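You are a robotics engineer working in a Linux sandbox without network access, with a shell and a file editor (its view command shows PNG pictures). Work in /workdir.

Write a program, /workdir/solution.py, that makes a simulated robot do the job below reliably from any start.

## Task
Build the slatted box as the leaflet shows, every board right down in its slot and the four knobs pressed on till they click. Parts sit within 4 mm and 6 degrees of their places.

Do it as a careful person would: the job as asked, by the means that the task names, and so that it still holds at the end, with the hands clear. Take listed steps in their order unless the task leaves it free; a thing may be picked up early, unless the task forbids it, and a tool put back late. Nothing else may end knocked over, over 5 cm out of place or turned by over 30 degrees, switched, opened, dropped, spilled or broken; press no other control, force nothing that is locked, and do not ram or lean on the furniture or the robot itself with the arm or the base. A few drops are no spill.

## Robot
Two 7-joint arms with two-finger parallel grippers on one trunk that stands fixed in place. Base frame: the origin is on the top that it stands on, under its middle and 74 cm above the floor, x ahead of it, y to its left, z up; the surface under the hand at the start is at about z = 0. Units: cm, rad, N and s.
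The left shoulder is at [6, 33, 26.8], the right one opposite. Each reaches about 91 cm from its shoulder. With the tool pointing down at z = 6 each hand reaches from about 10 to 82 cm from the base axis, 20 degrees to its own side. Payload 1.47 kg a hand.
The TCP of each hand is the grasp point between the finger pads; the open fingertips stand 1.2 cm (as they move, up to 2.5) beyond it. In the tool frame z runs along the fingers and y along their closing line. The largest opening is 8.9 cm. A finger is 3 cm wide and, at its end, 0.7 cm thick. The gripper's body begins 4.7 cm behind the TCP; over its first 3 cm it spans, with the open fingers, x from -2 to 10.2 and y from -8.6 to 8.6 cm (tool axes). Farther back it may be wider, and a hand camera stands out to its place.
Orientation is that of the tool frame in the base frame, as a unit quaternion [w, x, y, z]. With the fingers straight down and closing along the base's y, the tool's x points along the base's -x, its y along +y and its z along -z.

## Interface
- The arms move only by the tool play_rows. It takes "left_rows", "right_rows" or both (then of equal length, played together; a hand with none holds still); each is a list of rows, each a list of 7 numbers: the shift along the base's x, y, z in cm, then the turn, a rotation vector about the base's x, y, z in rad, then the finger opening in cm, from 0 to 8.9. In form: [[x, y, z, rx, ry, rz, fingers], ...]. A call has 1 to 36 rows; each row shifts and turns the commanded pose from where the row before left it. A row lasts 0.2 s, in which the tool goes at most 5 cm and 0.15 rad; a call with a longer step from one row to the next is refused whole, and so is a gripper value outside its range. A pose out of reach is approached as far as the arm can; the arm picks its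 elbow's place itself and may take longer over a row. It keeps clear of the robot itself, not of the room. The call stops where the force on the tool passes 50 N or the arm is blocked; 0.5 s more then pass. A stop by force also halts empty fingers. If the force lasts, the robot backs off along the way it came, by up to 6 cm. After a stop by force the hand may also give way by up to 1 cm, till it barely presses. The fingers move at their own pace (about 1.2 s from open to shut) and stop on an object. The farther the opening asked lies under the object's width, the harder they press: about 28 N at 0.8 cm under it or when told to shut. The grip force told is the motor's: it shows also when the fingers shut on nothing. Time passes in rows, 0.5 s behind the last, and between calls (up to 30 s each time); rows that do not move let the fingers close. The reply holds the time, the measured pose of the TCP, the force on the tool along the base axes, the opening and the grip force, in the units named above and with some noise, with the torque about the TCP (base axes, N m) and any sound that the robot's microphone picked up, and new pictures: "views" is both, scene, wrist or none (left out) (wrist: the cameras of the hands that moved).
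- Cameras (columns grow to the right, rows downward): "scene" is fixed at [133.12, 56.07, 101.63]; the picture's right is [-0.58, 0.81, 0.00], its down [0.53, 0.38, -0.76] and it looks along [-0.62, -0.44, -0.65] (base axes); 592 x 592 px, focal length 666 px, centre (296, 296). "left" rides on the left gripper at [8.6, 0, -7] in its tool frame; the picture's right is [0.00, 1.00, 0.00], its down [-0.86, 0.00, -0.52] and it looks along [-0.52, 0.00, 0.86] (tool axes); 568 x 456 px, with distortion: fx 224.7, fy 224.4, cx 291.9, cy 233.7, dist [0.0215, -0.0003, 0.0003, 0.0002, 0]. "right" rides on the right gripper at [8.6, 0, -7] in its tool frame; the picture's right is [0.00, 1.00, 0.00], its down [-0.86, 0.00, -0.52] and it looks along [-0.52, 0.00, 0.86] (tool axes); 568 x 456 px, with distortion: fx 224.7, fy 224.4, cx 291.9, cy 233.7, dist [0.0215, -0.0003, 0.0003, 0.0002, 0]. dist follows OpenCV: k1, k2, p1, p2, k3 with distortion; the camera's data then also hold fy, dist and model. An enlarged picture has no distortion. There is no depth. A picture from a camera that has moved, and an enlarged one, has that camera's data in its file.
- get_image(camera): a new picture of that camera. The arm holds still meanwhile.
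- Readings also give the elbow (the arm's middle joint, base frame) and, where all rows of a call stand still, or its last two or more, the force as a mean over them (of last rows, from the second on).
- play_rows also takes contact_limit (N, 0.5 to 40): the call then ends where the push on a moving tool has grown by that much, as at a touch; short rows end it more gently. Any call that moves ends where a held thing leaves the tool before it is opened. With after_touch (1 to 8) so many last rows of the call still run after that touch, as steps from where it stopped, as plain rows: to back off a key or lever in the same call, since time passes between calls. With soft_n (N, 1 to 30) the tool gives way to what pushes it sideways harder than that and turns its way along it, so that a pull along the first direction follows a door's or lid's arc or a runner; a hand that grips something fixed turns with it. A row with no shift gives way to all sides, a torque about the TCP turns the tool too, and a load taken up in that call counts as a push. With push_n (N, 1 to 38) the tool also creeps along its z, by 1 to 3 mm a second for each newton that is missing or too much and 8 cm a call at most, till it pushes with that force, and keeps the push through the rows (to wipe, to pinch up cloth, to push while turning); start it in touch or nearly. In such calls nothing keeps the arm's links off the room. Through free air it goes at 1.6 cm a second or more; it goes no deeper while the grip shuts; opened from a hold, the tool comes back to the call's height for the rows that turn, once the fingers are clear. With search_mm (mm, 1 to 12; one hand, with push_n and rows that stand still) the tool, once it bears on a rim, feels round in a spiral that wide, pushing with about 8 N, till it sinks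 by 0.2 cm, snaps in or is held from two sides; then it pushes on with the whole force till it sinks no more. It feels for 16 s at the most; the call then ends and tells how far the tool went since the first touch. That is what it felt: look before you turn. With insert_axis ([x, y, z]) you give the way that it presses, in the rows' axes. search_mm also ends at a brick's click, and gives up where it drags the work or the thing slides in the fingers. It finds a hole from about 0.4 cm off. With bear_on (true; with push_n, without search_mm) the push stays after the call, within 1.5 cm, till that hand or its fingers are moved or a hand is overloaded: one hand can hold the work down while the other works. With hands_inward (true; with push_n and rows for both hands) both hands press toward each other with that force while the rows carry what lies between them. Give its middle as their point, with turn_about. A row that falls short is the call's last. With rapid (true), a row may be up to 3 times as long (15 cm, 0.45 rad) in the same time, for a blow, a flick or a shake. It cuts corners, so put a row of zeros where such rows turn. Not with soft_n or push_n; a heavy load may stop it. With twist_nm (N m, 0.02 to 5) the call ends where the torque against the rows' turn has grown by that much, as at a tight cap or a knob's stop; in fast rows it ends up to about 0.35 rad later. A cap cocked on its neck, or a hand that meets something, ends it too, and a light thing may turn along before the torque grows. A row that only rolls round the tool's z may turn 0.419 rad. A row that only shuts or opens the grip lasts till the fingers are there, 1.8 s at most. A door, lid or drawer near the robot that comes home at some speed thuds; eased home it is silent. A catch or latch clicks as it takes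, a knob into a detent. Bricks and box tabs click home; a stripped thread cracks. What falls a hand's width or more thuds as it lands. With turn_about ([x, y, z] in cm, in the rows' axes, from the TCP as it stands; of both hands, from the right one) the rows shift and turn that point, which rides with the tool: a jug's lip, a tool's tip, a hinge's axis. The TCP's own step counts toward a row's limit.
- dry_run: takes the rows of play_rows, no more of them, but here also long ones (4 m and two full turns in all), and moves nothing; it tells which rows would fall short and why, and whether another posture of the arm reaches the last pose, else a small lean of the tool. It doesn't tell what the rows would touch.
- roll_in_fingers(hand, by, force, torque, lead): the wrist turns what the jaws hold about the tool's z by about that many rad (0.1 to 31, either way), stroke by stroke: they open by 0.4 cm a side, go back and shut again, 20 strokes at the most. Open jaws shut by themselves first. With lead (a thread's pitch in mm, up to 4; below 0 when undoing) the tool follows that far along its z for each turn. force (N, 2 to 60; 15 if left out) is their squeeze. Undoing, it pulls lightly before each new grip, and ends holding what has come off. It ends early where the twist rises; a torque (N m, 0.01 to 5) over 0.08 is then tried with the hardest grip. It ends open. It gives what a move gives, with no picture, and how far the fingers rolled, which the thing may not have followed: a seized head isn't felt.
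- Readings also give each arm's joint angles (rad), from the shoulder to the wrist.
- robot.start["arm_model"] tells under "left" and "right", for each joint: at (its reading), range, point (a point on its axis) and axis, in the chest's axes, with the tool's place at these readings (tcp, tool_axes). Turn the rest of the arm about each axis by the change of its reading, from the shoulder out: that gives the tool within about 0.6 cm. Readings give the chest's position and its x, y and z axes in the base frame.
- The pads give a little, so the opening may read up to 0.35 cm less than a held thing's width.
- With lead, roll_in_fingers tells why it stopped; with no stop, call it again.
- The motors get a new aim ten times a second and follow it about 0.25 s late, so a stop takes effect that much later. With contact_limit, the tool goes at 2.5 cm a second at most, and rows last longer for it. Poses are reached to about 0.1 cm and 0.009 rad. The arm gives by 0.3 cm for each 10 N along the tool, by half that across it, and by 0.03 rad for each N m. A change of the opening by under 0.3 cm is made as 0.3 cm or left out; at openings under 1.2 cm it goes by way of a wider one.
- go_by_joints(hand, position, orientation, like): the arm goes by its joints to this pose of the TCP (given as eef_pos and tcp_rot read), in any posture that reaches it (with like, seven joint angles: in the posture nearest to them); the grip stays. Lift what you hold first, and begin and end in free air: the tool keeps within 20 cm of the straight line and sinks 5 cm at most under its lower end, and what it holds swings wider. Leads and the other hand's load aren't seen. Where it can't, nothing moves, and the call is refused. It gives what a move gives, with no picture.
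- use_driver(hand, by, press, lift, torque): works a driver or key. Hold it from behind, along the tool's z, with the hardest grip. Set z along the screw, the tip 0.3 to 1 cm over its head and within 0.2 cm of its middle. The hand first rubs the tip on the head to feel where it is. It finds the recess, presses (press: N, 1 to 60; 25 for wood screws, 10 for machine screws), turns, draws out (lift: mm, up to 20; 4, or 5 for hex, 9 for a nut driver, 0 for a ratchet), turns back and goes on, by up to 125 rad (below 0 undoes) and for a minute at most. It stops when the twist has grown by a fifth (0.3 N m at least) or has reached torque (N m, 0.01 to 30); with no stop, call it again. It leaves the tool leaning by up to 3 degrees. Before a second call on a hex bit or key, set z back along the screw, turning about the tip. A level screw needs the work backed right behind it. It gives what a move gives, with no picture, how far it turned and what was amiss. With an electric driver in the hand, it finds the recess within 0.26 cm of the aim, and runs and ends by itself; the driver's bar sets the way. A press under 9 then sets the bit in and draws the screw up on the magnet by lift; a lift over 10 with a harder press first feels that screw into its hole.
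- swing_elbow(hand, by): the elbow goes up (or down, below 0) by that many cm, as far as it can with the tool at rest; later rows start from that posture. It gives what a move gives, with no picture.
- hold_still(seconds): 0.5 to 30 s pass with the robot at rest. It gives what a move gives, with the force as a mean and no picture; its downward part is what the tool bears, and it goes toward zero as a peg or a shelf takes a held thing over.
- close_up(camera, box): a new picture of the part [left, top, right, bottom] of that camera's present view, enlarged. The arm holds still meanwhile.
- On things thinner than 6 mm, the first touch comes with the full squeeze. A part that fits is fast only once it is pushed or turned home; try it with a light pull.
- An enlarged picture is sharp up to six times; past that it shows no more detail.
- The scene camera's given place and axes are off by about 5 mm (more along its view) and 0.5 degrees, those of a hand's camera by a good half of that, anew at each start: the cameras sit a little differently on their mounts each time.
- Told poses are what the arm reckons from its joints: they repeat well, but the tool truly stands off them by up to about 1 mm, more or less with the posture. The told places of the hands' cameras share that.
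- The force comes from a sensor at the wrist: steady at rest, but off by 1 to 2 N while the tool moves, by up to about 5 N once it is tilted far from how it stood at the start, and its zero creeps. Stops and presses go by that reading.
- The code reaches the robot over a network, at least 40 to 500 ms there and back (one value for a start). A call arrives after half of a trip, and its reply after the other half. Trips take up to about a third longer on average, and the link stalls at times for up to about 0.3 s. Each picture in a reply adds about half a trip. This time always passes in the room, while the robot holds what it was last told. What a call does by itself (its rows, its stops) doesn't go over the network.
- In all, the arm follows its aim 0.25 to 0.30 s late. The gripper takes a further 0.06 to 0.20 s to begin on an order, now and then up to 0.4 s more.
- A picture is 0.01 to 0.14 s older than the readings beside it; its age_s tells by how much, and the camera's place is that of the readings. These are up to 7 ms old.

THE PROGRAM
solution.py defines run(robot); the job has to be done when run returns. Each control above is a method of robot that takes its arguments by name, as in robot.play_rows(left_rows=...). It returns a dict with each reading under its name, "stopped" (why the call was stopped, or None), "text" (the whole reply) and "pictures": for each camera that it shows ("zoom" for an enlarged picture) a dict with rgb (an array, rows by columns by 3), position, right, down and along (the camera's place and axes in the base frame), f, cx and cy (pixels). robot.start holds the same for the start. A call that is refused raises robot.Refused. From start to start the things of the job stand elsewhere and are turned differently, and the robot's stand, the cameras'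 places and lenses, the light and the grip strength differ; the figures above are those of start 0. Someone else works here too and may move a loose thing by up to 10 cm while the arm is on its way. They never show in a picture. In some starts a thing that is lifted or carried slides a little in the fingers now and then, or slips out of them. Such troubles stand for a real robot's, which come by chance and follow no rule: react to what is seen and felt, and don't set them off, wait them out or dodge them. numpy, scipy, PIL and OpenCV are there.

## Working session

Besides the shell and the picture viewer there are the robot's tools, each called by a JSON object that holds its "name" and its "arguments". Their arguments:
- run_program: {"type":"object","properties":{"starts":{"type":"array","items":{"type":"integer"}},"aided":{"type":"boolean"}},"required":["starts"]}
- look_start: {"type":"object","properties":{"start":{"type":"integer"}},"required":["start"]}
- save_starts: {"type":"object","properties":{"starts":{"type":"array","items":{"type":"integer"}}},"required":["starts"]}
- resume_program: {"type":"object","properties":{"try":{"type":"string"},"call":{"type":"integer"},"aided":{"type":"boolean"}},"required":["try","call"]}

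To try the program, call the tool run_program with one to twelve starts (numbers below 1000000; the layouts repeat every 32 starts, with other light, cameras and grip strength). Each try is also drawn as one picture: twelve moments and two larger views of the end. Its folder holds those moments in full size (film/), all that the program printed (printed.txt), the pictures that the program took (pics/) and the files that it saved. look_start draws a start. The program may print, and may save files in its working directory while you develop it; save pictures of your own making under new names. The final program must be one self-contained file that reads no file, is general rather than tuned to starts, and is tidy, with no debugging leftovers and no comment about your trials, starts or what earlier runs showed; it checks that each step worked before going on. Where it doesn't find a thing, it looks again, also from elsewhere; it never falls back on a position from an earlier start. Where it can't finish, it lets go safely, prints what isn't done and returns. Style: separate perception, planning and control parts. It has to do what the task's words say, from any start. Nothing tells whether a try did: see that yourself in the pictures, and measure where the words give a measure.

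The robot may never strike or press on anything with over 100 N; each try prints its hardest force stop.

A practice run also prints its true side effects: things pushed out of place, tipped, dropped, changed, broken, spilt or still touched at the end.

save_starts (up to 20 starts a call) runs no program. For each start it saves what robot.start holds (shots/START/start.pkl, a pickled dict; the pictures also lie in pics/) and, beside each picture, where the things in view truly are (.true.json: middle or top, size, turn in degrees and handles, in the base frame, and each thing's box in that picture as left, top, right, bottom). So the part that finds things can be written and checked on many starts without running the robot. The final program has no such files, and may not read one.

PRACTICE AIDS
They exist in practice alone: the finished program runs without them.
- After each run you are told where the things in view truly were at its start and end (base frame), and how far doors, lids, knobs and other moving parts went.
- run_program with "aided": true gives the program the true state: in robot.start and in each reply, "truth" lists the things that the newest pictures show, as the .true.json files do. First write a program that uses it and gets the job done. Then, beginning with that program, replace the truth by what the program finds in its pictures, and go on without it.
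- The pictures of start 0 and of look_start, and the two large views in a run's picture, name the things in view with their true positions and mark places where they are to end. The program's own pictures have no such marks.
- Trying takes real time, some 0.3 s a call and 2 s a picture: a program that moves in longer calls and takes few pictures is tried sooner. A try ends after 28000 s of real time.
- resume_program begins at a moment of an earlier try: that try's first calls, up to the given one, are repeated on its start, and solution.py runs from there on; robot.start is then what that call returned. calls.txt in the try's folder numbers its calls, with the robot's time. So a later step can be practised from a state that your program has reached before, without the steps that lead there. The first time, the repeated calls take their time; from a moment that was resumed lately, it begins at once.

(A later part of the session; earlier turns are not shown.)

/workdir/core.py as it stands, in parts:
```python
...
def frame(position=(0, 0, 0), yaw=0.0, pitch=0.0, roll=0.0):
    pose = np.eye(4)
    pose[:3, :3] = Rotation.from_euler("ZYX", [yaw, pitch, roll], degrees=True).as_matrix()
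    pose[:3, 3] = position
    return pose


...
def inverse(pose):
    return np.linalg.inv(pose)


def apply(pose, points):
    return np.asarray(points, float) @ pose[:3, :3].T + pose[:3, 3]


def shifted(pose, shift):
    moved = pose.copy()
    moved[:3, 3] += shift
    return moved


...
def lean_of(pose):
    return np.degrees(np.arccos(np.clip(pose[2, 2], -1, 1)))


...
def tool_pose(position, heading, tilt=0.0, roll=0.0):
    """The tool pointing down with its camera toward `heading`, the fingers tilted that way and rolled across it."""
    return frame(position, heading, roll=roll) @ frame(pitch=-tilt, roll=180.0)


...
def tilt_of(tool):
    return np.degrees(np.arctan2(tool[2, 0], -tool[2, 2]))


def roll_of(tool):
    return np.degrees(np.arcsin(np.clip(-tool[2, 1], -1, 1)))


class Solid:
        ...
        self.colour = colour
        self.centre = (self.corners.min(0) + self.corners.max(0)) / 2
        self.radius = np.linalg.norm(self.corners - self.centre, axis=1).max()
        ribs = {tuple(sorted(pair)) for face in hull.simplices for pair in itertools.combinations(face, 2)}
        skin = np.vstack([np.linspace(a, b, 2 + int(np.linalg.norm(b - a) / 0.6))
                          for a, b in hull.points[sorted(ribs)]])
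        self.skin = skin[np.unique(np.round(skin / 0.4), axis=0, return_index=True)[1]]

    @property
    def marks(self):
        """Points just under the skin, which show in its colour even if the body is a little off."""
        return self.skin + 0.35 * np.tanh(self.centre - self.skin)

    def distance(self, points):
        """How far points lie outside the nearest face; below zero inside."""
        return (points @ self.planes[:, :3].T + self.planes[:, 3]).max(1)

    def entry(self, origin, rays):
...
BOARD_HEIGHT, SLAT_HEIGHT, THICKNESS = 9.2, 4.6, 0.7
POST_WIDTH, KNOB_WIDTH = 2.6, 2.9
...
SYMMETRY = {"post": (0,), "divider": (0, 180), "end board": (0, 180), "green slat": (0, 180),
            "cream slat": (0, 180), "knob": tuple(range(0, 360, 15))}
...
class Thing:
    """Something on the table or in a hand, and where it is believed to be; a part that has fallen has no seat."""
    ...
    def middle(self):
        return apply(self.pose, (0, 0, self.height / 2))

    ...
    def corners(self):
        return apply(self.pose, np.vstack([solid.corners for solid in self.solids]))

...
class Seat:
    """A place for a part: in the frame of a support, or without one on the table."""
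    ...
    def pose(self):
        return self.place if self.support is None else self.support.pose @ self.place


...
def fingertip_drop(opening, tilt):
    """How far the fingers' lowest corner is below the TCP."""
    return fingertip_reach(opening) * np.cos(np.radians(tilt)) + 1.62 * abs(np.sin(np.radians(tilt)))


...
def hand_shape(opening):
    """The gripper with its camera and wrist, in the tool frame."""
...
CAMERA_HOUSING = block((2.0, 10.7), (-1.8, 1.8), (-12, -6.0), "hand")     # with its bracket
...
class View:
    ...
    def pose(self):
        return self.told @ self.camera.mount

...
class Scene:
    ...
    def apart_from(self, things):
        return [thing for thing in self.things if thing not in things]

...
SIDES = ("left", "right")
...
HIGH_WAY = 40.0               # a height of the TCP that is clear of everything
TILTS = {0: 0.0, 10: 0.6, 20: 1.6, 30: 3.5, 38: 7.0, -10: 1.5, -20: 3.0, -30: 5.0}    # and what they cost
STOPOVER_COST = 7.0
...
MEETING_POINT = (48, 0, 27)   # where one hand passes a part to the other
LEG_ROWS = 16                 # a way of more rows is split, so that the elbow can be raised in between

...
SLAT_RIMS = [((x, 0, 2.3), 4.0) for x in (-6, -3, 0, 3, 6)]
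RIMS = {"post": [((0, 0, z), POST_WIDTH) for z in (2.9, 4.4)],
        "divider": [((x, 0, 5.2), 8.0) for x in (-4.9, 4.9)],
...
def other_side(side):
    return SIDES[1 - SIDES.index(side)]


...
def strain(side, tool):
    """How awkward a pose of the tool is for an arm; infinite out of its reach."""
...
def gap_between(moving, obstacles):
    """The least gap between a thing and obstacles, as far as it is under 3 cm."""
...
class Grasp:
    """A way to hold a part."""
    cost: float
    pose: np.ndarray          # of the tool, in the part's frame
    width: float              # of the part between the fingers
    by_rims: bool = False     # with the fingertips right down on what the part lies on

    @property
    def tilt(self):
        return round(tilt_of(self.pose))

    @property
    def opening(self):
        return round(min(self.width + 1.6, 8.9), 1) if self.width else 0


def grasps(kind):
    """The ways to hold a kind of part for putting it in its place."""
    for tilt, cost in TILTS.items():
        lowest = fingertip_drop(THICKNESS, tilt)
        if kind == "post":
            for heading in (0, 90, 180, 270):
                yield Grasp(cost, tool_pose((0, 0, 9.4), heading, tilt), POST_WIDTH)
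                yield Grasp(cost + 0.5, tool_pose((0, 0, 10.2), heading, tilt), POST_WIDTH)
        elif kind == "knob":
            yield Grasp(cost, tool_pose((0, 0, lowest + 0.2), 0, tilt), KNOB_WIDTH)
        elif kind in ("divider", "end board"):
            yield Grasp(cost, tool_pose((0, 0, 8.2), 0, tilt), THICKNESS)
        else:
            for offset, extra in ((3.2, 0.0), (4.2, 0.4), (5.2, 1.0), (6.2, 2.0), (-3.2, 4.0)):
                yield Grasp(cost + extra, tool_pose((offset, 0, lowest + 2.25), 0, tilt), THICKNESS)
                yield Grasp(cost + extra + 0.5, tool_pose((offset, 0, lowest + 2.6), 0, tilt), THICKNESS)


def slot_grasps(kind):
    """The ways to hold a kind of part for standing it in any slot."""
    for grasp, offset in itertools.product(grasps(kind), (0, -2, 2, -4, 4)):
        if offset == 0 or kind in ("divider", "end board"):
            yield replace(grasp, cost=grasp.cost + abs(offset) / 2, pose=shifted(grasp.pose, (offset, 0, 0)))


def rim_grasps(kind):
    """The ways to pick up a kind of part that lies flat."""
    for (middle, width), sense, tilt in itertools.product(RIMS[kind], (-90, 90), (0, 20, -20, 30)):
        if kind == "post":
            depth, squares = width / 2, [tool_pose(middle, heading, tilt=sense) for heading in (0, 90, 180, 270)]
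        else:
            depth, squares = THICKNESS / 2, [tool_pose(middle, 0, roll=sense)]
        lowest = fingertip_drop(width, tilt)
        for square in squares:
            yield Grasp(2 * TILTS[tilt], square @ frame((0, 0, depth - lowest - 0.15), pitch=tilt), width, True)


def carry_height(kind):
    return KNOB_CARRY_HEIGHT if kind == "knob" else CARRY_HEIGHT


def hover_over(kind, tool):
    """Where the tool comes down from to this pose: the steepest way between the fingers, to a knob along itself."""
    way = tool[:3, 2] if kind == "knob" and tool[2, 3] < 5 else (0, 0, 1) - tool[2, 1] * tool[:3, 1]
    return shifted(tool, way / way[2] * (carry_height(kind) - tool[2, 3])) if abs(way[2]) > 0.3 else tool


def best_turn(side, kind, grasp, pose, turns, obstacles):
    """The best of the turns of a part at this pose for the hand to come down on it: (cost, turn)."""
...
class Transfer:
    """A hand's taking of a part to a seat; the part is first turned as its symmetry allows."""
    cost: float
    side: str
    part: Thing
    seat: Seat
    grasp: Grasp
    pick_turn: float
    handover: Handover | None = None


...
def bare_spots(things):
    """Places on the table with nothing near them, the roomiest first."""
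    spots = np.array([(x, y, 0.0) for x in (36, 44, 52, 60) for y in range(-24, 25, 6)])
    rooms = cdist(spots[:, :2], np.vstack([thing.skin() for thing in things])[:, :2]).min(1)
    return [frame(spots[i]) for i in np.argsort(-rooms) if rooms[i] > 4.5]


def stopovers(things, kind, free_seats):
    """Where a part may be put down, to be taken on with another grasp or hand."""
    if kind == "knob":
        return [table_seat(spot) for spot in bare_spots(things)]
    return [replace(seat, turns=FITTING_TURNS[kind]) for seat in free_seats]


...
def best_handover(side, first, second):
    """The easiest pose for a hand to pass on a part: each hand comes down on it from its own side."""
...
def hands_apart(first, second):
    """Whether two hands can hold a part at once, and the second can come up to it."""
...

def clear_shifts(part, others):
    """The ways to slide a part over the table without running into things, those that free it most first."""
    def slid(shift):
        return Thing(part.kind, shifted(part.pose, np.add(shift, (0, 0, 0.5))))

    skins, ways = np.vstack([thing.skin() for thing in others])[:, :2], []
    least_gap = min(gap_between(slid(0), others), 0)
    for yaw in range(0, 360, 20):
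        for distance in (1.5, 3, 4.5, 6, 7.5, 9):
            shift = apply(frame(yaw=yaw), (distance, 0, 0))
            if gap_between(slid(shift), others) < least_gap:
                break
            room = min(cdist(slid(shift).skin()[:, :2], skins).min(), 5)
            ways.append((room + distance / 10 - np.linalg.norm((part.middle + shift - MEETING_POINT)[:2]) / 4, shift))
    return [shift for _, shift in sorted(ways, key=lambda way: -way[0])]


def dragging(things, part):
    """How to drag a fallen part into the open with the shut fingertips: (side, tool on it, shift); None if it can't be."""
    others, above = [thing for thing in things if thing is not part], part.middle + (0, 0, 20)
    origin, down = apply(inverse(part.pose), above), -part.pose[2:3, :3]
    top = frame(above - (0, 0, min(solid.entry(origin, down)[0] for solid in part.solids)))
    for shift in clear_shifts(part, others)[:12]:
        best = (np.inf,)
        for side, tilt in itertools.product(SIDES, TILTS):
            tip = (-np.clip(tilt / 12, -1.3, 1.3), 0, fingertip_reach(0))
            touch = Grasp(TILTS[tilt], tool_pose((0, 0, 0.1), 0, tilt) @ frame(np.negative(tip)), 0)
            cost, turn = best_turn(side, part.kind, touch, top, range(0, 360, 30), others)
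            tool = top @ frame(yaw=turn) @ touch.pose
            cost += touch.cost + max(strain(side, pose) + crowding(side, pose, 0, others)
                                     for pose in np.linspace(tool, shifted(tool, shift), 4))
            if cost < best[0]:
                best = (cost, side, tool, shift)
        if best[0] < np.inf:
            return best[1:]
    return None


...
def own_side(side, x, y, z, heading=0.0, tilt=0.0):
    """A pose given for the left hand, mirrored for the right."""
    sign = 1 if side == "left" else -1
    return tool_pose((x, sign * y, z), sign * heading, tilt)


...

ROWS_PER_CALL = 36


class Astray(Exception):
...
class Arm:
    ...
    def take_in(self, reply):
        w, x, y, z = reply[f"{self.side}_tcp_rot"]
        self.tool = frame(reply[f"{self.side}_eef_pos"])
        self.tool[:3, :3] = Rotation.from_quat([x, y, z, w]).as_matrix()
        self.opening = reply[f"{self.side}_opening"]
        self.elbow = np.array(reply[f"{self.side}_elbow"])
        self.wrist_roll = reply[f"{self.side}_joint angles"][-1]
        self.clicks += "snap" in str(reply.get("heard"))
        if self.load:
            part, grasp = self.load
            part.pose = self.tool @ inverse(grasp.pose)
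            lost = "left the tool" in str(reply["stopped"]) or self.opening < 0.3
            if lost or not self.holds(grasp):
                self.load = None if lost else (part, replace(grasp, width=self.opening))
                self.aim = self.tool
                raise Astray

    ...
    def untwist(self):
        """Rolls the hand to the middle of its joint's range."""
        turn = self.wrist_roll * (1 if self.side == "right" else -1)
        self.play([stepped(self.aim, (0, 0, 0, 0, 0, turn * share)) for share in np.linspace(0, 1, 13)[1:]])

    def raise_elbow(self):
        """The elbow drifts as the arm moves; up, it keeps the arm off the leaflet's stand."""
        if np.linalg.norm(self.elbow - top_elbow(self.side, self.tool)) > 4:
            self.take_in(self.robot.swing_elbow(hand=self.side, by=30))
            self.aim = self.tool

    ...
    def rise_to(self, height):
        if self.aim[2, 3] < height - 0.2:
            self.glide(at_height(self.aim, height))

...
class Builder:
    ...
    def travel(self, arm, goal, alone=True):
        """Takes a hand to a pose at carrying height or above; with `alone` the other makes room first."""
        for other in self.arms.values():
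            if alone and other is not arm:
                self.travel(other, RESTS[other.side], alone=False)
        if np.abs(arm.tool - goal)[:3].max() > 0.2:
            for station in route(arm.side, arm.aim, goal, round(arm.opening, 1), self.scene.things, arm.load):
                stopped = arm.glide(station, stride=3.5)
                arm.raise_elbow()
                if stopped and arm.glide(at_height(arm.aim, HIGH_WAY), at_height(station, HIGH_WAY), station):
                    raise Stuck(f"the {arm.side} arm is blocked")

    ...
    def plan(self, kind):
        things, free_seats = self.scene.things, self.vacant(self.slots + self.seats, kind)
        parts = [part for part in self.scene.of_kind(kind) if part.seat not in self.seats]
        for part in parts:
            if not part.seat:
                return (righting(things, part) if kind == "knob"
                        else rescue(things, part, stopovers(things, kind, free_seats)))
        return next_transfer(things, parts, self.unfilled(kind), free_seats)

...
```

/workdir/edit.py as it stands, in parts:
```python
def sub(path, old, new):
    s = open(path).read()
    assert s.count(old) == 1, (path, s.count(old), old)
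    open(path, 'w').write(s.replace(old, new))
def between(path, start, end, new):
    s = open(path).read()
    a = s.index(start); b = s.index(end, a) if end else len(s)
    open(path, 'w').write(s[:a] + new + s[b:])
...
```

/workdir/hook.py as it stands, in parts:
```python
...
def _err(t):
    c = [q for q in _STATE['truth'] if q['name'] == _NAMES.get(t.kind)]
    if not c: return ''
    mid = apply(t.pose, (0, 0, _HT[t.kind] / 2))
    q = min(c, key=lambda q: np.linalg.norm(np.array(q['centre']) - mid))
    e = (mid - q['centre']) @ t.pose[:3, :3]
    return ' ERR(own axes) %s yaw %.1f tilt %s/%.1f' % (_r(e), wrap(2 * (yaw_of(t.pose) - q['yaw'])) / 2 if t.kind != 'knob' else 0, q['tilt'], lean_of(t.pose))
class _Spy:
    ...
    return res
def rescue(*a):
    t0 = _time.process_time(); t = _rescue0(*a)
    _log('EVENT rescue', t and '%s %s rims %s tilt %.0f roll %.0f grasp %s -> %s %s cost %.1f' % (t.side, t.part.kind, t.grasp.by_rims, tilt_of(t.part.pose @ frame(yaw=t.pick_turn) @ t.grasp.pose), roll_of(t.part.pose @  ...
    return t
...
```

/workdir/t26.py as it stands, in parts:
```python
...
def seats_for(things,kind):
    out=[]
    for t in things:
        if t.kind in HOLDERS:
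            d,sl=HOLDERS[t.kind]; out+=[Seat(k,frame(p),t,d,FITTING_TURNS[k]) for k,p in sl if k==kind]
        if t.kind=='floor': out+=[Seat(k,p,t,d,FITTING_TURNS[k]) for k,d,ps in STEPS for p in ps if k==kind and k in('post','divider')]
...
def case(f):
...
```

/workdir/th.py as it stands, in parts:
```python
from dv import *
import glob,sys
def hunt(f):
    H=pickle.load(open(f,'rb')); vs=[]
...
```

```bash
cd /workdir && cat t26.py; for s in 11 5 8 14 20 23 2; do echo "== $s"; grep -E "^EVENT.*(find_fallen|rescue|DROP)" runs/021_start$s/log.txt | grep -v knob | sed -e 's/EVENT //; s/(own axes)//' | cut -c1-130 | awk '/DROP/{n=0} n<4{print} {n++}' ; done
```

```text
from th import *
import sys
def seats_for(things,kind):
    out=[]
    for t in things:
        if t.kind in HOLDERS:
            d,sl=HOLDERS[t.kind]; out+=[Seat(k,frame(p),t,d,FITTING_TURNS[k]) for k,p in sl if k==kind]
        if t.kind=='floor': out+=[Seat(k,p,t,d,FITTING_TURNS[k]) for k,d,ps in STEPS for p in ps if k==kind and k in('post','divider')]
    return [s for s in out if all(np.linalg.norm(t.position-s.pose[:3,3])>1 for t in things if t.kind==kind)]
def case(f):
    vs,part,others,truth=hunt(f); sc=Scene(); sc.things=others+[part]; ok=sc.find_fallen(vs,part,.55); return ok,vs,part,sc
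if __name__=='__main__':
  ims=[]
  for f in sys.argv[1:]:
    ok,vs,part,sc=case('runs/'+f+'.pkl'); t0=time.time()
    t=righting(sc.things,part) if part.kind=='knob' else rescue(sc.things,part,seats_for(sc.apart_from([part]),part.kind))
    print(f,part.kind,ok,part.middle.round(1),round(lean_of(part.pose)),part.pose[:3,:3].T[:,2].round(2),t and (t.side,t.grasp.by_rims,round(t.cost,1),t.grasp.tilt,round(tilt_of(part.pose@t.grasp.pose)),round(lean_of(t.seat.pose)),t.seat.pose[:3,3].round(1)),'%.0fs'%(time.time()-t0))
    ims.append(cv2.resize(draw(vs[-1],[part],sc.things),(380,380)))
  cv2.imwrite('pics/a.png',np.hstack(ims))
== 11
DROP green slat [60.0, -35.0, 25.0]
#266 find_fallen green slat -> True [74.5, 31.5, 7.4] lean 24  ERR [-39.7, -56.2, 9.74] yaw -60.1 tilt 90/24.1 2s
#273 find_fallen green slat -> False [74.5, 31.5, 7.4] lean 24  ERR [-39.7, -56.2, 9.74] yaw -60.1 tilt 90/24.1 2s
#278 find_fallen green slat -> True [58.5, -35.9, 2.9] lean 82  ERR [0.11, 0.16, 0.03] yaw 0.2 tilt 90/81.5 3s
DROP end board [54.0, 11.0, 24.0]
#653 find_fallen end board -> True [62.4, 10.8, 5.8] lean 15  ERR [0.09, -0.19, -0.03] yaw 0.1 tilt 15/15.4 5s
#662 find_fallen end board -> True [62.5, 10.8, 5.8] lean 15  ERR [-0.0, 0.17, -0.04] yaw 0.1 tilt 15/14.9 5s
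rescue left end board rims False tilt 5 roll -1 grasp [0.0, 0.0, 8.2] -> None [52.0, 14.0, 1.0] cost 1.7 1s
DROP post [56.0, 9.0, 24.0]
#703 find_fallen post -> True [63.8, 14.0, 1.3] lean 90  ERR [-0.04, 0.11, 0.12] yaw -2.4 tilt 90/90.0 3s
#714 find_fallen post -> True [63.9, 14.0, 1.4] lean 91  ERR [0.08, -0.03, 0.16] yaw -60.5 tilt 90/90.8 4s
rescue left post rims True tilt -21 roll -1 grasp [1.7, -0.0, 4.4] -> ([0.0, 0.0, 10.2], 0) [62.0, -25.0, 1.0] cost 15.4 0s
DROP divider [57.0, -9.0, 25.0]
#854 find_fallen divider -> True [55.7, -14.4, 2.2] lean 90  ERR [-0.06, 0.02, -0.07] yaw 0.1 tilt 90/90.1 3s
#861 find_fallen divider -> True [55.6, -14.5, 2.1] lean 90  ERR [-0.01, -0.11, -0.02] yaw 0.1 tilt 90/90.2 3s
rescue left divider rims True tilt 19 roll 0 grasp [-4.9, 1.8, 5.2] -> ([0.0, 0.0, 8.2], 0) [59.0, -13.0, 1.0] cost 11.0 1s
== 5
DROP green slat [57.0, -8.0, 24.0]
#187 find_fallen green slat -> True [61.0, -8.5, 1.8] lean 79  ERR [-0.13, -0.15, -0.19] yaw -0.1 tilt 97/79.4 3s
#199 find_fallen green slat -> True [61.0, -8.3, 1.6] lean 83  ERR [-0.02, -0.07, -0.08] yaw 0.3 tilt 97/82.8 4s
rescue None 4s
DROP end board [49.0, -14.0, 24.0]
#328 find_fallen end board -> True [50.9, -11.6, 7.0] lean 79  ERR [1.98, 1.81, -1.67] yaw 62.0 tilt 0/78.5 4s
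#338 find_fallen end board -> True [48.7, -13.8, 6.4] lean 0  ERR [0.02, -0.05, 0.05] yaw 0.0 tilt 0/0.1 5s
rescue right end board rims False tilt -0 roll -0 grasp [0.0, 0.0, 8.2] -> None [45.0, 11.0, 1.0] cost 0.3 2s
DROP post [55.0, -7.0, 24.0]
#381 find_fallen post -> True [47.1, -10.7, 3.3] lean 92  ERR [-0.13, 0.19, 0.08] yaw -0.3 tilt 90/91.8 3s
#389 find_fallen post -> True [47.3, -10.7, 3.2] lean 90  ERR [0.01, 0.09, -0.05] yaw -0.4 tilt 90/90.3 3s
rescue right post rims True tilt 0 roll 0 grasp [0.0, 1.3, 2.9] -> ([0.0, 0.0, 9.4], 0) [49.0, 32.0, 1.0] cost 7.7 1s
DROP divider [50.0, -8.0, 24.0]
#441 find_fallen divider -> True [51.8, -13.2, 3.5] lean 94  ERR [0.67, 1.2, 1.06] yaw 86.5 tilt 90/94.0 3s
#449 find_fallen divider -> True [50.7, -13.5, 2.2] lean 90  ERR [0.03, -0.01, 0.07] yaw 0.4 tilt 90/89.8 3s
rescue left divider rims True tilt -0 roll -0 grasp [-4.9, 1.3, 5.2] -> ([0.0, 0.0, 8.2], 0) [50.0, -8.0, 1.0] cost 8.2 1s
== 8
DROP green slat [59.0, -41.0, 24.0]
#172 find_fallen green slat -> False [54.8, 7.4, 2.3] lean 0  ERR [-16.57, 46.26, -0.61] yaw -88.7 tilt 90/0.3 2s
#177 find_fallen green slat -> True [61.6, -41.2, 3.0] lean 84  ERR [-0.07, -0.24, 0.03] yaw -0.1 tilt 90/84.1 3s
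#185 find_fallen green slat -> True [61.7, -41.3, 2.8] lean 90  ERR [0.03, 0.04, -0.05] yaw -0.5 tilt 90/89.9 4s
DROP end board [50.0, -2.0, 25.0]
#270 find_fallen end board -> True [36.9, -6.2, 5.4] lean 1  ERR [0.8, 0.22, 0.78] yaw -0.5 tilt 0/1.2 4s
#280 find_fallen end board -> True [36.3, -6.6, 4.6] lean 0  ERR [-0.05, 0.02, 0.03] yaw 0.0 tilt 0/0.4 4s
rescue right end board rims False tilt -0 roll 0 grasp [0.0, 0.0, 8.2] -> None [48.0, 3.0, 1.0] cost 0.1 2s
DROP post [53.0, 15.0, 25.0]
#323 find_fallen post -> True [53.5, 16.1, 5.8] lean 0  ERR [-0.13, -0.01, -0.04] yaw 88.2 tilt 0/0.4 3s
#330 find_fallen post -> True [53.4, 16.0, 5.8] lean 0  ERR [-0.03, 0.07, -0.05] yaw 89.3 tilt 0/0.3 3s
rescue left post rims False tilt -0 roll 0 grasp [0.0, 0.0, 10.2] -> None [58.0, 30.0, 1.0] cost 0.5 2s
DROP divider [54.0, -18.0, 24.0]
#376 find_fallen divider -> True [56.7, -12.1, 2.0] lean 89  ERR [0.13, -0.2, -0.13] yaw -0.7 tilt 90/89.5 3s
#385 find_fallen divider -> True [56.9, -12.0, 2.2] lean 89  ERR [-0.01, -0.01, 0.03] yaw -0.1 tilt 90/89.4 3s
rescue right divider rims True tilt 0 roll 1 grasp [-4.9, -1.3, 5.2] -> ([0.0, 0.0, 8.2], 0) [46.0, 7.0, 1.0] cost 7.8 1s
== 14
DROP end board [53.0, 25.0, 25.0]
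#609 find_fallen end board -> True [61.8, 27.1, 2.7] lean 90  ERR [0.09, -0.06, -0.1] yaw 0.6 tilt 90/90.2 4s
#617 find_fallen end board -> True [61.8, 26.9, 2.7] lean 90  ERR [0.08, -0.0, -0.2] yaw 0.7 tilt 90/90.3 5s
rescue None 1s
DROP post [66.0, 15.0, 25.0]
#711 find_fallen post -> True [59.4, 9.1, 3.0] lean 91  ERR [-0.1, -0.02, -0.05] yaw -39.2 tilt 90/90.5 2s
#718 find_fallen post -> True [59.2, 9.0, 3.1] lean 91  ERR [0.01, 0.08, 0.18] yaw 59.6 tilt 90/90.7 3s
rescue left post rims True tilt 1 roll -0 grasp [1.3, 0.0, 2.9] -> ([0.0, 0.0, 9.4], 0) [49.0, 2.0, 1.0] cost 8.3 1s
DROP divider [53.0, 25.0, 25.0]
#777 find_fallen divider -> True [62.7, 28.1, 0.4] lean 90  ERR [0.1, -0.05, -0.03] yaw -0.4 tilt 90/90.0 4s
#785 find_fallen divider -> True [62.7, 28.0, 0.4] lean 90  ERR [-0.02, 0.01, -0.09] yaw -0.1 tilt 90/90.1 4s
rescue left divider rims True tilt 31 roll -0 grasp [4.9, -1.9, 5.2] -> ([-2.0, 0.0, 8.2], 10) [57.0, 11.0, 1.0] cost 21.3 1s
== 20
DROP green slat [63.0, 4.0, 24.0]
#148 find_fallen green slat -> True [65.3, 7.0, 1.2] lean 85  ERR [-1.99, -0.65, 0.26] yaw -5.1 tilt 90/84.5 3s
#156 find_fallen green slat -> True [63.8, 8.2, 0.4] lean 89  ERR [-0.05, -0.02, -0.1] yaw 0.3 tilt 90/89.0 4s
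rescue None 0s
DROP end board [51.0, 10.0, 25.0]
#397 find_fallen end board -> True [57.6, 16.5, 6.8] lean 57  ERR [1.89, 2.91, -2.52] yaw -32.8 tilt 6/57.2 2s
#404 find_fallen end board -> True [52.8, 14.4, 1.7] lean 72  ERR [-0.04, -0.02, 0.05] yaw -0.0 tilt 72/72.3 5s
rescue None 0s
DROP post [56.0, 18.0, 25.0]
#573 find_fallen post -> True [65.8, 19.2, 10.3] lean 50  ERR [18.72, 10.83, 1.89] yaw 84.8 tilt 0/50.5 2s
#582 find_fallen post -> False [65.8, 19.2, 10.3] lean 50  ERR [18.72, 10.83, 1.89] yaw 84.8 tilt 0/50.5 3s
#587 find_fallen post -> True [45.5, 20.4, 1.3] lean 90  ERR [-0.01, 0.12, -0.03] yaw 9.2 tilt 90/90.1 3s
DROP divider [60.0, 14.0, 24.0]
#654 find_fallen divider -> False [44.1, -24.1, -1.3] lean 0  ERR [1.04, -52.05, -5.99] yaw 41.9 tilt 180/0.3 2s
#659 find_fallen divider -> True [43.2, 28.0, 4.6] lean 180  ERR [-0.06, 0.12, -0.02] yaw 0.4 tilt 180/179.7 3s
#668 find_fallen divider -> True [43.1, 28.1, 4.6] lean 180  ERR [0.0, 0.07, -0.0] yaw 0.1 tilt 180/179.9 4s
== 23
DROP green slat [52.0, -20.0, 24.0]
#146 find_fallen green slat -> True [67.3, 45.0, 4.6] lean 3  ERR [-62.31, -30.4, 4.63] yaw -46.5 tilt 90/3.2 3s
#155 find_fallen green slat -> True [59.4, 22.6, 13.2] lean 51  ERR [-13.87, -34.46, -29.12] yaw 87.0 tilt 90/51.2 2s
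rescue right green slat rims False tilt 25 roll 46 grasp [3.2, 0.0, 4.7] -> None [49.0, -36.0, 1.0] cost 0.6 3s
DROP end board [47.0, -13.0, 24.0]
#301 find_fallen end board -> True [56.3, 17.4, 6.3] lean 154  ERR [0.08, 4.28, -0.33] yaw 6.6 tilt 0/153.8 4s
#308 find_fallen end board -> True [63.8, 37.5, 6.1] lean 14  ERR [23.88, -6.27, 6.82] yaw -86.1 tilt 0/14.5 2s
rescue left end board rims False tilt -14 roll -1 grasp [4.0, 0.0, 8.2] -> None [57.0, 22.0, 1.0] cost 2.7 1s
DROP post [57.0, 12.0, 25.0]
#379 find_fallen post -> True [65.1, 15.9, 2.6] lean 104  ERR [-0.0, 0.12, 0.05] yaw 60.1 tilt 104/104.2 3s
#386 find_fallen post -> True [65.1, 15.9, 2.7] lean 105  ERR [-0.07, 0.1, -0.0] yaw 56.6 tilt 104/104.8 3s
rescue None 0s
DROP divider [50.0, 3.0, 25.0]
#475 find_fallen divider -> False [44.0, 24.1, -1.3] lean 0  ERR [-4.98, 27.09, -3.52] yaw 3.2 tilt 90/0.3 3s
#480 find_fallen divider -> True [49.1, -2.8, 2.4] lean 89  ERR [0.04, -0.16, -0.24] yaw -0.0 tilt 90/88.8 3s
#489 find_fallen divider -> True [49.1, -2.9, 2.2] lean 90  ERR [-0.04, -0.03, -0.13] yaw -0.5 tilt 90/90.1 3s
== 2
DROP green slat [55.0, -24.0, 24.0]
#184 find_fallen green slat -> True [58.1, -17.8, 0.6] lean 86  ERR [0.15, -0.2, 0.26] yaw -0.8 tilt 90/86.3 4s
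#191 find_fallen green slat -> True [58.2, -17.7, 0.5] lean 89  ERR [-0.12, 0.09, 0.11] yaw -0.5 tilt 90/88.7 4s
rescue left green slat rims True tilt 29 roll -1 grasp [0.0, 2.7, 2.3] -> ([5.2, 0.0, 4.7], 0) [54.0, -30.0, 1.0] cost 16.8 2s
DROP end board [50.0, 16.0, 24.0]
#289 find_fallen end board -> True [60.3, 11.7, 1.8] lean 90  ERR [0.05, 0.04, -0.12] yaw 0.7 tilt 90/89.9 4s
#296 find_fallen end board -> True [60.2, 11.6, 1.6] lean 90  ERR [-0.01, -0.16, -0.09] yaw 0.3 tilt 90/90.2 4s
rescue left end board rims True tilt -14 roll 0 grasp [0.7, 2.0, 2.8] -> ([-4.0, 0.0, 8.2], 10) [46.0, 23.0, 1.0] cost 11.9 1s
DROP post [69.0, -2.0, 24.0]
#362 find_fallen post -> True [28.5, -2.4, 5.6] lean 24  ERR [-47.44, 8.27, -13.04] yaw -44.0 tilt 0/24.3 3s
#372 find_fallen post -> False [28.5, -2.4, 5.6] lean 24  ERR [-47.44, 8.27, -13.04] yaw -44.0 tilt 0/24.3 3s
#379 find_fallen post -> False [28.5, -2.4, 5.6] lean 24  ERR [-47.44, 8.27, -13.04] yaw -44.0 tilt 0/24.3 2s
DROP divider [47.0, 23.0, 25.0]
#417 find_fallen divider -> True [48.3, 26.0, 9.6] lean 127  ERR [0.4, -0.72, 0.28] yaw -55.9 tilt 90/126.9 3s
#424 find_fallen divider -> False [48.3, 26.0, 9.6] lean 127  ERR [0.4, -0.72, 0.28] yaw -55.9 tilt 90/126.9 3s
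#429 find_fallen divider -> True [50.2, 26.9, 14.3] lean 93  ERR [3.48, -2.35, -0.86] yaw -7.2 tilt 90/92.8 3s
```

```bash
cd /workdir && ls runs/021_start11/hunt2[789]* runs/021_start8/hunt18* && cat > t31.py <<'EOF'
from t26 import *
ims=[]
for f in sys.argv[1:]:
    vs,part,others,truth=hunt('runs/'+f+'.pkl')
    for v in (vs[0],vs[-1]): ims.append(cv2.resize(v.rgb.astype(np.uint8)[:,:,::-1],(330,300)))
ims=[np.vstack(ims[i:i+2]) for i in range(0,len(ims),2)]
cv2.imwrite('pics/a.png',np.hstack(ims))
EOF
python t31.py 021_start11/hunt286 021_start5/hunt199 021_start14/hunt617 021_start20/hunt404 021_start23/hunt386 2>&1 | tail -1
```

```text
runs/021_start11/hunt273.pkl
runs/021_start11/hunt278.pkl
runs/021_start11/hunt286.pkl
runs/021_start11/hunt297.pkl
runs/021_start8/hunt185.pkl
```

View /workdir/pics/a.png

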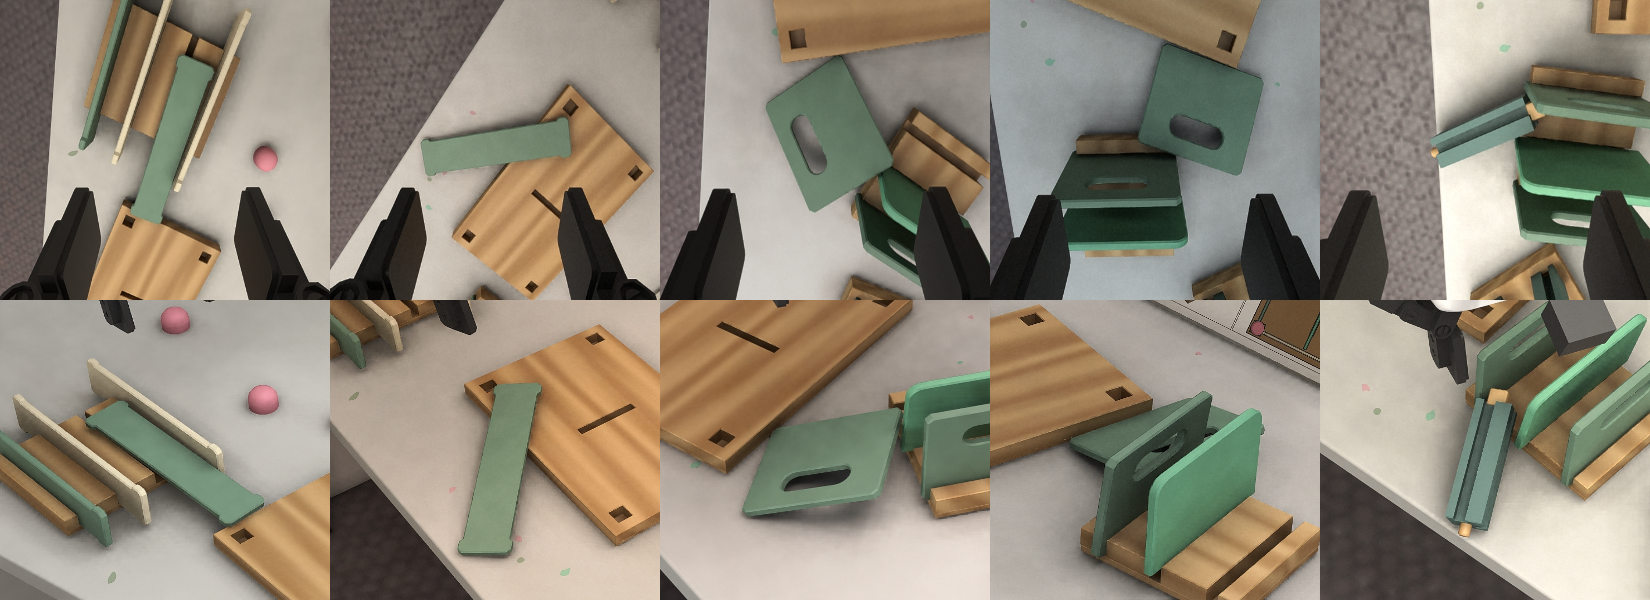

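```bash
cd /workdir && cat > t32.py <<'EOF'
from t26 import *
import core
for f in sys.argv[1:]:
    ok,vs,part,sc=case('runs/'+f+'.pkl'); things=sc.things; kind=part.kind; others=sc.apart_from([part])
    print(f,kind,part.middle.round(1),round(lean_of(part.pose)),'gap',[(t.kind,round(gap_between(part,[t]),2)) for t in others if gap_between(part,[t])<0.6])
    seats=seats_for(others,kind)
    print('  seats',[(s.pose[:3,3].round(0).tolist(),[round(min(best_turn(side,kind,g,s.pose,s.turns,others)[0]+g.cost for g in list(slot_grasps(kind))),1) for side in SIDES]) for s in seats])
    n=0
    for side in SIDES:
      for g in rim_grasps(kind):
        for turn in SYMMETRY[kind]:
            tool=part.pose@frame(yaw=turn)@g.pose
            st=max(strain(side,tool),strain(side,hover_over(kind,tool)))
            if st<np.inf:
                hand=Thing('hand',tool,[*hand_shape(g.opening),CAMERA_HOUSING])
                gaps=sorted((round(gap_between(hand,[t]),2),t.kind) for t in things)
                if gaps[0][0]>-0.5 and n<12: n+=1; print('   ',side,g.pose[:3,3].round(1),'tilt %d roll %d'%(tilt_of(tool),roll_of(tool)),'strain %.1f'%st,'low %.2f'%hand.corners()[:,2].min(),gaps[:2],round(best_turn(side,kind,g,part.pose,[turn],things)[0],1))
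EOF
python t32.py 021_start11/hunt286 021_start5/hunt199 021_start14/hunt617 021_start20/hunt404 021_start23/hunt386 021_start20/hunt156 021_start8/hunt185 2>&1 | sed 's/np.float64//g'
```

```text
021_start11/hunt286 green slat [ 58.5 -36.    2.6] 90 gap [('floor', (-0.11)), ('slat holder', (-0.25)), ('cream slat', (0.12))]
  seats [([59.0, -42.0, 1.0], [inf, (0.7)])]
    right [-6.   2.2  2.3] tilt -3 roll 0 strain 0.8 low 2.87 [((-0.48), 'cream slat'), ((0.4), 'slat holder')] inf
    right [-6.   2.6  2.3] tilt 16 roll 0 strain 0.8 low 3.01 [((-0.35), 'cream slat'), ((0.52), 'slat holder')] inf
    right [-6.   2.6  2.3] tilt -23 roll 0 strain 0.8 low 2.91 [((-0.35), 'cream slat'), ((0.45), 'slat holder')] inf
    right [-6.   2.7  2.3] tilt 26 roll 0 strain 0.8 low 2.96 [((-0.35), 'cream slat'), ((0.5), 'slat holder')] inf
    right [-6.  -2.2  2.3] tilt 3 roll 0 strain 1.0 low 2.09 [((0.34), 'cream slat'), ((0.8), 'green slat')] 1.0
    right [-6.  -2.6  2.3] tilt 23 roll 0 strain 1.0 low 2.13 [((-0.01), 'cream slat'), ((0.8), 'green slat')] inf
    right [-6.  -2.6  2.3] tilt -16 roll 0 strain 1.0 low 2.23 [((0.4), 'cream slat'), ((0.8), 'green slat')] 1.0
    right [-6.  -2.7  2.3] tilt 33 roll 0 strain 1.0 low 2.14 [((-0.01), 'cream slat'), ((0.8), 'green slat')] inf
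    right [-3.   2.2  2.3] tilt -3 roll 0 strain 0.8 low 2.67 [((-0.36), 'cream slat'), ((0.2), 'slat holder')] inf
    right [-3.   2.6  2.3] tilt 16 roll 0 strain 0.8 low 2.82 [((-0.35), 'cream slat'), ((0.35), 'slat holder')] inf
    right [-3.   2.6  2.3] tilt -23 roll 0 strain 0.8 low 2.71 [((-0.35), 'cream slat'), ((0.25), 'slat holder')] inf
    right [-3.   2.7  2.3] tilt 26 roll 0 strain 0.8 low 2.77 [((-0.35), 'cream slat'), ((0.3), 'slat holder')] inf
021_start5/hunt199 green slat [61.  -8.3  1.6] 83 gap [('floor', (-0.07))]
  seats [([56.0, -40.0, 1.0], [inf, (0.6)])]
    right [-6.  -2.2  2.3] tilt -6 roll 7 strain 0.3 low 1.67 [((0.29), 'floor'), ((0.8), 'green slat')] 0.3
    right [-6.  -2.6  2.3] tilt 13 roll 7 strain 0.1 low 1.91 [((0.56), 'floor'), ((0.8), 'green slat')] 0.1
    right [-6.  -2.7  2.3] tilt 23 roll 7 strain 0.1 low 1.84 [((0.71), 'floor'), ((0.8), 'green slat')] 0.1
    right [-3.  -2.2  2.3] tilt -6 roll 7 strain 1.0 low 1.35 [((0.33), 'floor'), ((0.8), 'green slat')] 1.0
    right [-3.  -2.6  2.3] tilt 13 roll 7 strain 0.1 low 1.59 [((0.58), 'floor'), ((0.8), 'green slat')] 0.1
    right [-3.  -2.7  2.3] tilt 23 roll 7 strain 0.1 low 1.53 [((0.52), 'floor'), ((0.8), 'green slat')] 0.1
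    right [ 0.  -2.2  2.3] tilt -6 roll 7 strain 15.0 low 1.04 [((0.31), 'floor'), ((0.8), 'green slat')] 15.0
    right [ 0.  -2.6  2.3] tilt 13 roll 7 strain 0.1 low 1.28 [((0.31), 'floor'), ((0.8), 'green slat')] 0.1
    right [ 0.  -2.7  2.3] tilt 23 roll 7 strain 0.1 low 1.21 [((0.3), 'floor'), ((0.8), 'green slat')] 0.1
    right [ 3.  -2.6  2.3] tilt 13 roll 7 strain 0.2 low 0.96 [((0.8), 'green slat'), ((1.35), 'floor')] 0.2
    right [ 3.  -2.7  2.3] tilt 23 roll 7 strain 0.1 low 0.90 [((0.8), 'green slat'), ((1.43), 'floor')] 0.1
    right [ 6.  -2.6  2.3] tilt 13 roll 7 strain 0.7 low 0.64 [((0.8), 'green slat'), ((2.61), 'floor')] 0.7
021_start14/hunt617 end board [61.8 26.9  2.7] 90 gap [('floor', (-0.05)), ('divider', (-0.01))]
  seats [([49.0, 27.0, 1.0], [(0.0), inf])]
    left [-0.7  2.   2.8] tilt 25 roll 0 strain 4.3 low 1.80 [((0.43), 'end board'), ((1.37), 'floor')] 4.3
    left [-0.7  2.4  2.8] tilt 5 roll 0 strain 1.9 low 2.55 [((0.58), 'end board'), ((0.9), 'floor')] 1.9
    left [-0.7 -2.   2.8] tilt -25 roll 0 strain 1.5 low 2.41 [((0.43), 'end board'), ((2.03), 'board holder')] 1.5
    left [-0.7 -2.4  2.8] tilt -5 roll 0 strain 0.2 low 3.16 [((0.58), 'end board'), ((1.83), 'floor')] 0.2
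    left [-0.7 -2.5  2.8] tilt 4 roll 0 strain 0.2 low 3.29 [((0.58), 'end board'), ((1.81), 'floor')] 0.2
    left [0.7 2.  2.8] tilt 25 roll 0 strain 3.2 low 2.41 [((0.43), 'end board'), ((2.03), 'board holder')] 3.2
    left [0.7 2.4 2.8] tilt 5 roll 0 strain 1.9 low 3.16 [((0.58), 'end board'), ((1.79), 'divider')] 1.9
    left [ 0.7 -2.   2.8] tilt -25 roll 0 strain 2.5 low 1.80 [((0.43), 'end board'), ((1.37), 'floor')] 2.5
    left [ 0.7 -2.4  2.8] tilt -5 roll 0 strain 0.2 low 2.55 [((0.58), 'end board'), ((0.9), 'floor')] 0.2
    left [ 0.7 -2.5  2.8] tilt 4 roll 0 strain 0.2 low 2.68 [((0.58), 'end board'), ((1.14), 'floor')] 0.2
021_start20/hunt404 end board [52.8 14.4  1.7] 72 gap [('floor', (-0.06)), ('board holder', (-0.06)), ('end board', (-0.08))]
  seats [([61.0, 27.0, 1.0], [(0.0), inf])]
021_start23/hunt386 post [65.1 15.9  2.7] 105 gap [('board holder', (0.02)), ('divider', (0.11)), ('end board', (0.04))]
  seats [([41.0, 7.0, 1.0], [(0.1), (0.2)]), ([40.0, -14.0, 1.0], [(0.1), (0.1)]), ([53.0, -14.0, 1.0], [(1.7), (0.1)]), ([53.0, 7.0, 1.0], [(0.1), (0.7)]), ([61.0, 39.0, 1.0], [(0.1), inf])]
021_start20/hunt156 green slat [63.8  8.2  0.4] 89 gap [('floor', (0.33))]
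  seats [([60.0, -31.0, 1.0], [inf, (0.7)])]
021_start8/hunt185 green slat [ 61.7 -41.3   2.8] 90 gap [('slat holder', (-0.1)), ('cream slat', (-0.02)), ('cream slat', (0.11))]
  seats [([60.0, -47.0, 1.0], [inf, (2.4)])]
    right [-6.   2.2  2.3] tilt 0 roll 0 strain 1.0 low 2.79 [((-0.02), 'cream slat'), ((0.8), 'green slat')] inf
    right [-6.   2.6  2.3] tilt 19 roll 0 strain 1.1 low 2.78 [((-0.17), 'cream slat'), ((0.8), 'green slat')] inf
    right [-6.   2.6  2.3] tilt -20 roll 0 strain 1.0 low 2.78 [((-0.01), 'cream slat'), ((0.8), 'green slat')] inf
    right [-6.   2.7  2.3] tilt 29 roll 0 strain 1.2 low 2.77 [((-0.22), 'cream slat'), ((0.8), 'green slat')] inf
    right [-6.  -2.6  2.3] tilt 20 roll 0 strain 0.8 low 2.75 [((-0.48), 'cream slat'), ((0.16), 'cream slat')] inf
    right [-6.  -2.6  2.3] tilt -19 roll 0 strain 0.8 low 2.75 [((-0.48), 'cream slat'), ((0.19), 'cream slat')] inf
    right [-6.  -2.7  2.3] tilt 30 roll 0 strain 0.8 low 2.73 [((-0.48), 'cream slat'), ((0.21), 'cream slat')] inf
    right [-3.   2.2  2.3] tilt 0 roll 0 strain 1.0 low 2.78 [((-0.49), 'cream slat'), ((0.33), 'slat holder')] inf
    right [-3.   2.6  2.3] tilt 19 roll 0 strain 1.0 low 2.78 [((-0.35), 'cream slat'), ((0.77), 'cream slat')] inf
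    right [-3.   2.6  2.3] tilt -20 roll 0 strain 1.0 low 2.77 [((-0.35), 'cream slat'), ((0.76), 'slat holder')] inf
    right [-3.   2.7  2.3] tilt 29 roll 0 strain 1.0 low 2.76 [((-0.35), 'cream slat'), ((0.77), 'cream slat')] inf
    right [-3.  -2.2  2.3] tilt 0 roll 0 strain 0.8 low 2.77 [((-0.42), 'cream slat'), ((-0.34), 'cream slat')] inf
```

```bash
cd /workdir && cat edit.py && cat > e1.py <<'EOF'
from edit import *
sub(D,'''RIMS = {"post": [((0, 0, z), POST_WIDTH) for z in (2.9, 4.4)],''','''RIMS = {"post": [((0, 0, z), POST_WIDTH) for z in (2.9, 4.4, 6.5, 8.5)],''')
sub(D,'''LEG_ROWS = 16 ''','''FAR_LIMIT = 66.0              # nothing is dragged farther out than this, toward the table's edge
LEG_ROWS = 16 ''')
between(D,'''    pose: np.ndarray          # of the tool, in the part's frame''','''    @property
    def opening''','''    pose: np.ndarray          # of the tool, in the part's frame
    tilt: float               # of the tool, where the part is put down
    width: float              # of the part between the fingers
    by_rims: bool = False     # with the fingertips right down on what the part lies on

''')
s=open(D).read()
s=s.replace("heading, tilt), POST_WIDTH)","heading, tilt), tilt, POST_WIDTH)").replace("0, tilt), KNOB_WIDTH)","0, tilt), tilt, KNOB_WIDTH)").replace("0, tilt), THICKNESS)","0, tilt), tilt, THICKNESS)")
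s=s.replace("pitch=tilt), width, True)","pitch=tilt), tilt, width, True)").replace("frame(np.negative(tip)), 0)","frame(np.negative(tip)), tilt, 0)")
open(D,'w').write(s)
sub(D,'''def carry_height(kind):''','''def righting_grasps(knob):
    """The ways to pick up a fallen knob, each with the tilt that then brings it nearest to upright."""
    steepest, ground, waist = max(TILTS), knob.corners()[:, 2].min(), apply(knob.pose, (0, 0, 0.7))
    for heading, tilt in itertools.product(range(0, 360, 10), (0, 20, -20, steepest, -steepest)):
        tool = tool_pose(waist, heading, tilt)
        depth = (ground + fingertip_drop(KNOB_WIDTH, tilt) + 0.2 - waist[2]) / tool[2, 2]
        held = inverse(knob.pose) @ tool @ frame((0, 0, depth))
        righting = np.clip(tilt_of(held), -steepest, steepest)
        if abs(roll_of(held)) < 6:
            yield Grasp(abs(tilt) / 20 + abs(tilt_of(held) - righting) / 3, held, righting, KNOB_WIDTH)


def carry_height(kind):''')
sub(D,'''    seat: Seat
    grasp: Grasp''','''    seat: Seat | None
    grasp: Grasp''')
between(D,'def rescue(','def clear_shifts','''def pickups(things, part, ways, turns):
    """The transfers, still without a seat, in which a fallen part is taken in one of these ways, easiest first."""
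    others, transfers = [thing for thing in things if thing is not part], []
    for side, grasp in itertools.product(SIDES, ways):
        effort, turn = best_turn(side, part.kind, grasp, part.pose, turns, things if grasp.by_rims else others)
        if effort < np.inf:
            transfers.append(Transfer(effort + grasp.cost, side, part, None, grasp, turn))
    return sorted(transfers, key=lambda transfer: transfer.cost)


def rescue(things, part, seats):
    """The easiest way to stand a fallen part in one of the seats, with one hand or both; None if there is none."""
    kind, others = part.kind, [thing for thing in things if thing is not part]
    upright = sorted(slot_grasps(kind), key=lambda grasp: grasp.cost)

    @lru_cache(None)
    def easiest_seat(side, grasp):
        return min(((best_turn(side, kind, grasp, seat.pose, seat.turns, others)[0], seat) for seat in seats),
                   key=lambda choice: choice[0], default=(np.inf, None))

    best = None
    for pickup in pickups(things, part, [*upright, *rim_grasps(kind)], SYMMETRY[kind]):
        first = pickup.grasp
        for second in upright if first.by_rims else [first]:
            cost, limit, handover = pickup.cost, best.cost if best else np.inf, None
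            if first.by_rims and cost + STOPOVER_COST + second.cost < limit:
                handover = best_handover(pickup.side, first, second)
                cost += STOPOVER_COST + second.cost + handover.cost
            if cost < limit and (not first.by_rims or handover and hands_apart(first, second)):
                extra, seat = easiest_seat(other_side(pickup.side) if handover else pickup.side, second)
                if cost + extra < limit:
                    best = replace(pickup, cost=cost + extra, seat=seat, handover=handover)
    return best


def laying_down(things, part):
    """The easiest way to lay a fallen part in the open, in reach of both hands if it can be; None if there is none.

    A knob is laid as nearly upright as the hand's tilts can turn it.
    """
    kind, others = part.kind, [thing for thing in things if thing is not part]
    ways, turns = (righting_grasps(part), (0,)) if kind == "knob" else (rim_grasps(kind), SYMMETRY[kind])
    for pickup in pickups(things, part, ways, turns)[:20]:
        side, grasp = pickup.side, pickup.grasp
        laid = tool_pose((0, 0, fingertip_drop(grasp.width, grasp.tilt) + 0.2), 0, grasp.tilt) @ inverse(grasp.pose)
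        laid = shifted(laid, -Thing(kind, laid).middle * (1, 1, 0))
        poses = [spot @ frame(yaw=yaw) @ laid for spot in bare_spots(others)[:8] for yaw in range(0, 360, 30)]
        poses = [pose for pose in poses if gap_between(Thing(kind, pose), others) > 2]
        efforts = [best_turn(side, kind, grasp, pose, (0,), others)[0]
                   + min(best_turn(other_side(side), kind, grasp, pose, turns, others)[0], 10) for pose in poses]
        if min(efforts, default=np.inf) < np.inf:
            return replace(pickup, seat=Seat(kind, poses[np.argmin(efforts)], None, 0.0, (0,)))
    return None


''')
sub(D,'''    least_gap = min(gap_between(slid(0), others), 0)
''','''    least_gap, farthest = min(gap_between(slid(0), others), 0), part.corners()[:, 0].max()
''')
sub(D,'''            if gap_between(slid(shift), others) < least_gap:''','''            if gap_between(slid(shift), others) < least_gap or shift[0] > max(FAR_LIMIT - farthest, 0.1):''')
sub(F,'''                return (righting(things, part) if kind == "knob"
                        else rescue(things, part, stopovers(things, kind, free_seats)))
''','''                upright = kind != "knob" and rescue(things, part, stopovers(things, kind, free_seats))
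                return upright or laying_down(things, part)
''')
sub(E,'''ROWS_PER_CALL = 36
''','''ROWS_PER_CALL = 36
USUAL_JOINTS = [0, -0.3, 0, 2.0, 0, 1.3, 0]      # rad: the arm ahead, the elbow up, the hand down
''')
sub(E,'''        self.wrist_roll = reply[f"{self.side}_joint angles"][-1]''','''        self.joints = reply[f"{self.side}_joint angles"]''')
sub(E,'''        turn = self.wrist_roll * (1''','''        turn = self.joints[6] * (1''')
sub(E,'''    def raise_elbow(self):''','''    def unflip(self):
        """Brings a wrist that has turned over, and would soon meet its joints' ends, back to the usual posture."""
        if abs(self.joints[4]) > 2.0:
            self.rise_to(HIGH_WAY)
            goal = own_side(self.side, 48, 33, HIGH_WAY + 4)
            orientation = np.roll(Rotation.from_matrix(goal[:3, :3]).as_quat(), 1)
            with suppress(self.robot.Refused):
                self.take_in(self.robot.go_by_joints(hand=self.side, position=goal[:3, 3].tolist(),
                                                     orientation=orientation.tolist(), like=USUAL_JOINTS))
            self.aim = self.tool

    def raise_elbow(self):''')
sub(F,'''        if np.abs(arm.tool - goal)[:3].max() > 0.2:
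''','''        if np.abs(arm.tool - goal)[:3].max() > 0.2:
            arm.unflip()
''')
EOF
python e1.py && grep -n "righting\|\.tilt" src/*.py hook.py t26.py | cut -c1-150
```

```text
def sub(path, old, new):
    s = open(path).read()
    assert s.count(old) == 1, (path, s.count(old), old)
    open(path, 'w').write(s.replace(old, new))
def between(path, start, end, new):
    s = open(path).read()
    a = s.index(start); b = s.index(end, a) if end else len(s)
    open(path, 'w').write(s[:a] + new + s[b:])
A, B, C, D, E, F = ('src/%s.py' % n for n in ('a_geometry', 'b_kit', 'c_perception', 'd_planning', 'e_control', 'f_job'))
src/d_planning.py:164:def righting_grasps(knob):
src/d_planning.py:171:        righting = np.clip(tilt_of(held), -steepest, steepest)
src/d_planning.py:173:            yield Grasp(abs(tilt) / 20 + abs(tilt_of(held) - righting) / 3, held, righting, KNOB_WIDTH)
src/d_planning.py:224:        cost = grasp.cost + SETBACK_COST * seat.setbacks.count((side, grasp.tilt))
src/d_planning.py:341:    ways, turns = (righting_grasps(part), (0,)) if kind == "knob" else (rim_grasps(kind), SYMMETRY[kind])
src/d_planning.py:344:        laid = tool_pose((0, 0, fingertip_drop(grasp.width, grasp.tilt) + 0.2), 0, grasp.tilt) @ inverse(grasp.pose)
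src/f_job.py:279:        seat.setbacks.append((arm.side, grasp.tilt))
hook.py:90:_righting0, _dragging0 = righting, dragging
hook.py:91:def righting(things, knob):
hook.py:92:    t = _righting0(things, knob)
hook.py:93:    _log('EVENT righting', t and '%s lean %.0f grasp tilt %d world tilt %.0f -> %s lean %.0f cost %.1f' % (t.side, lean_of(knob.pose), t.gr
t26.py:16:    t=righting(sc.things,part) if part.kind=='knob' else rescue(sc.things,part,seats_for(sc.apart_from([part]),part.kind))
t26.py:17:    print(f,part.kind,ok,part.middle.round(1),round(lean_of(part.pose)),part.pose[:3,:3].T[:,2].round(2),t and (t.side,t.grasp.by_rims,round
```

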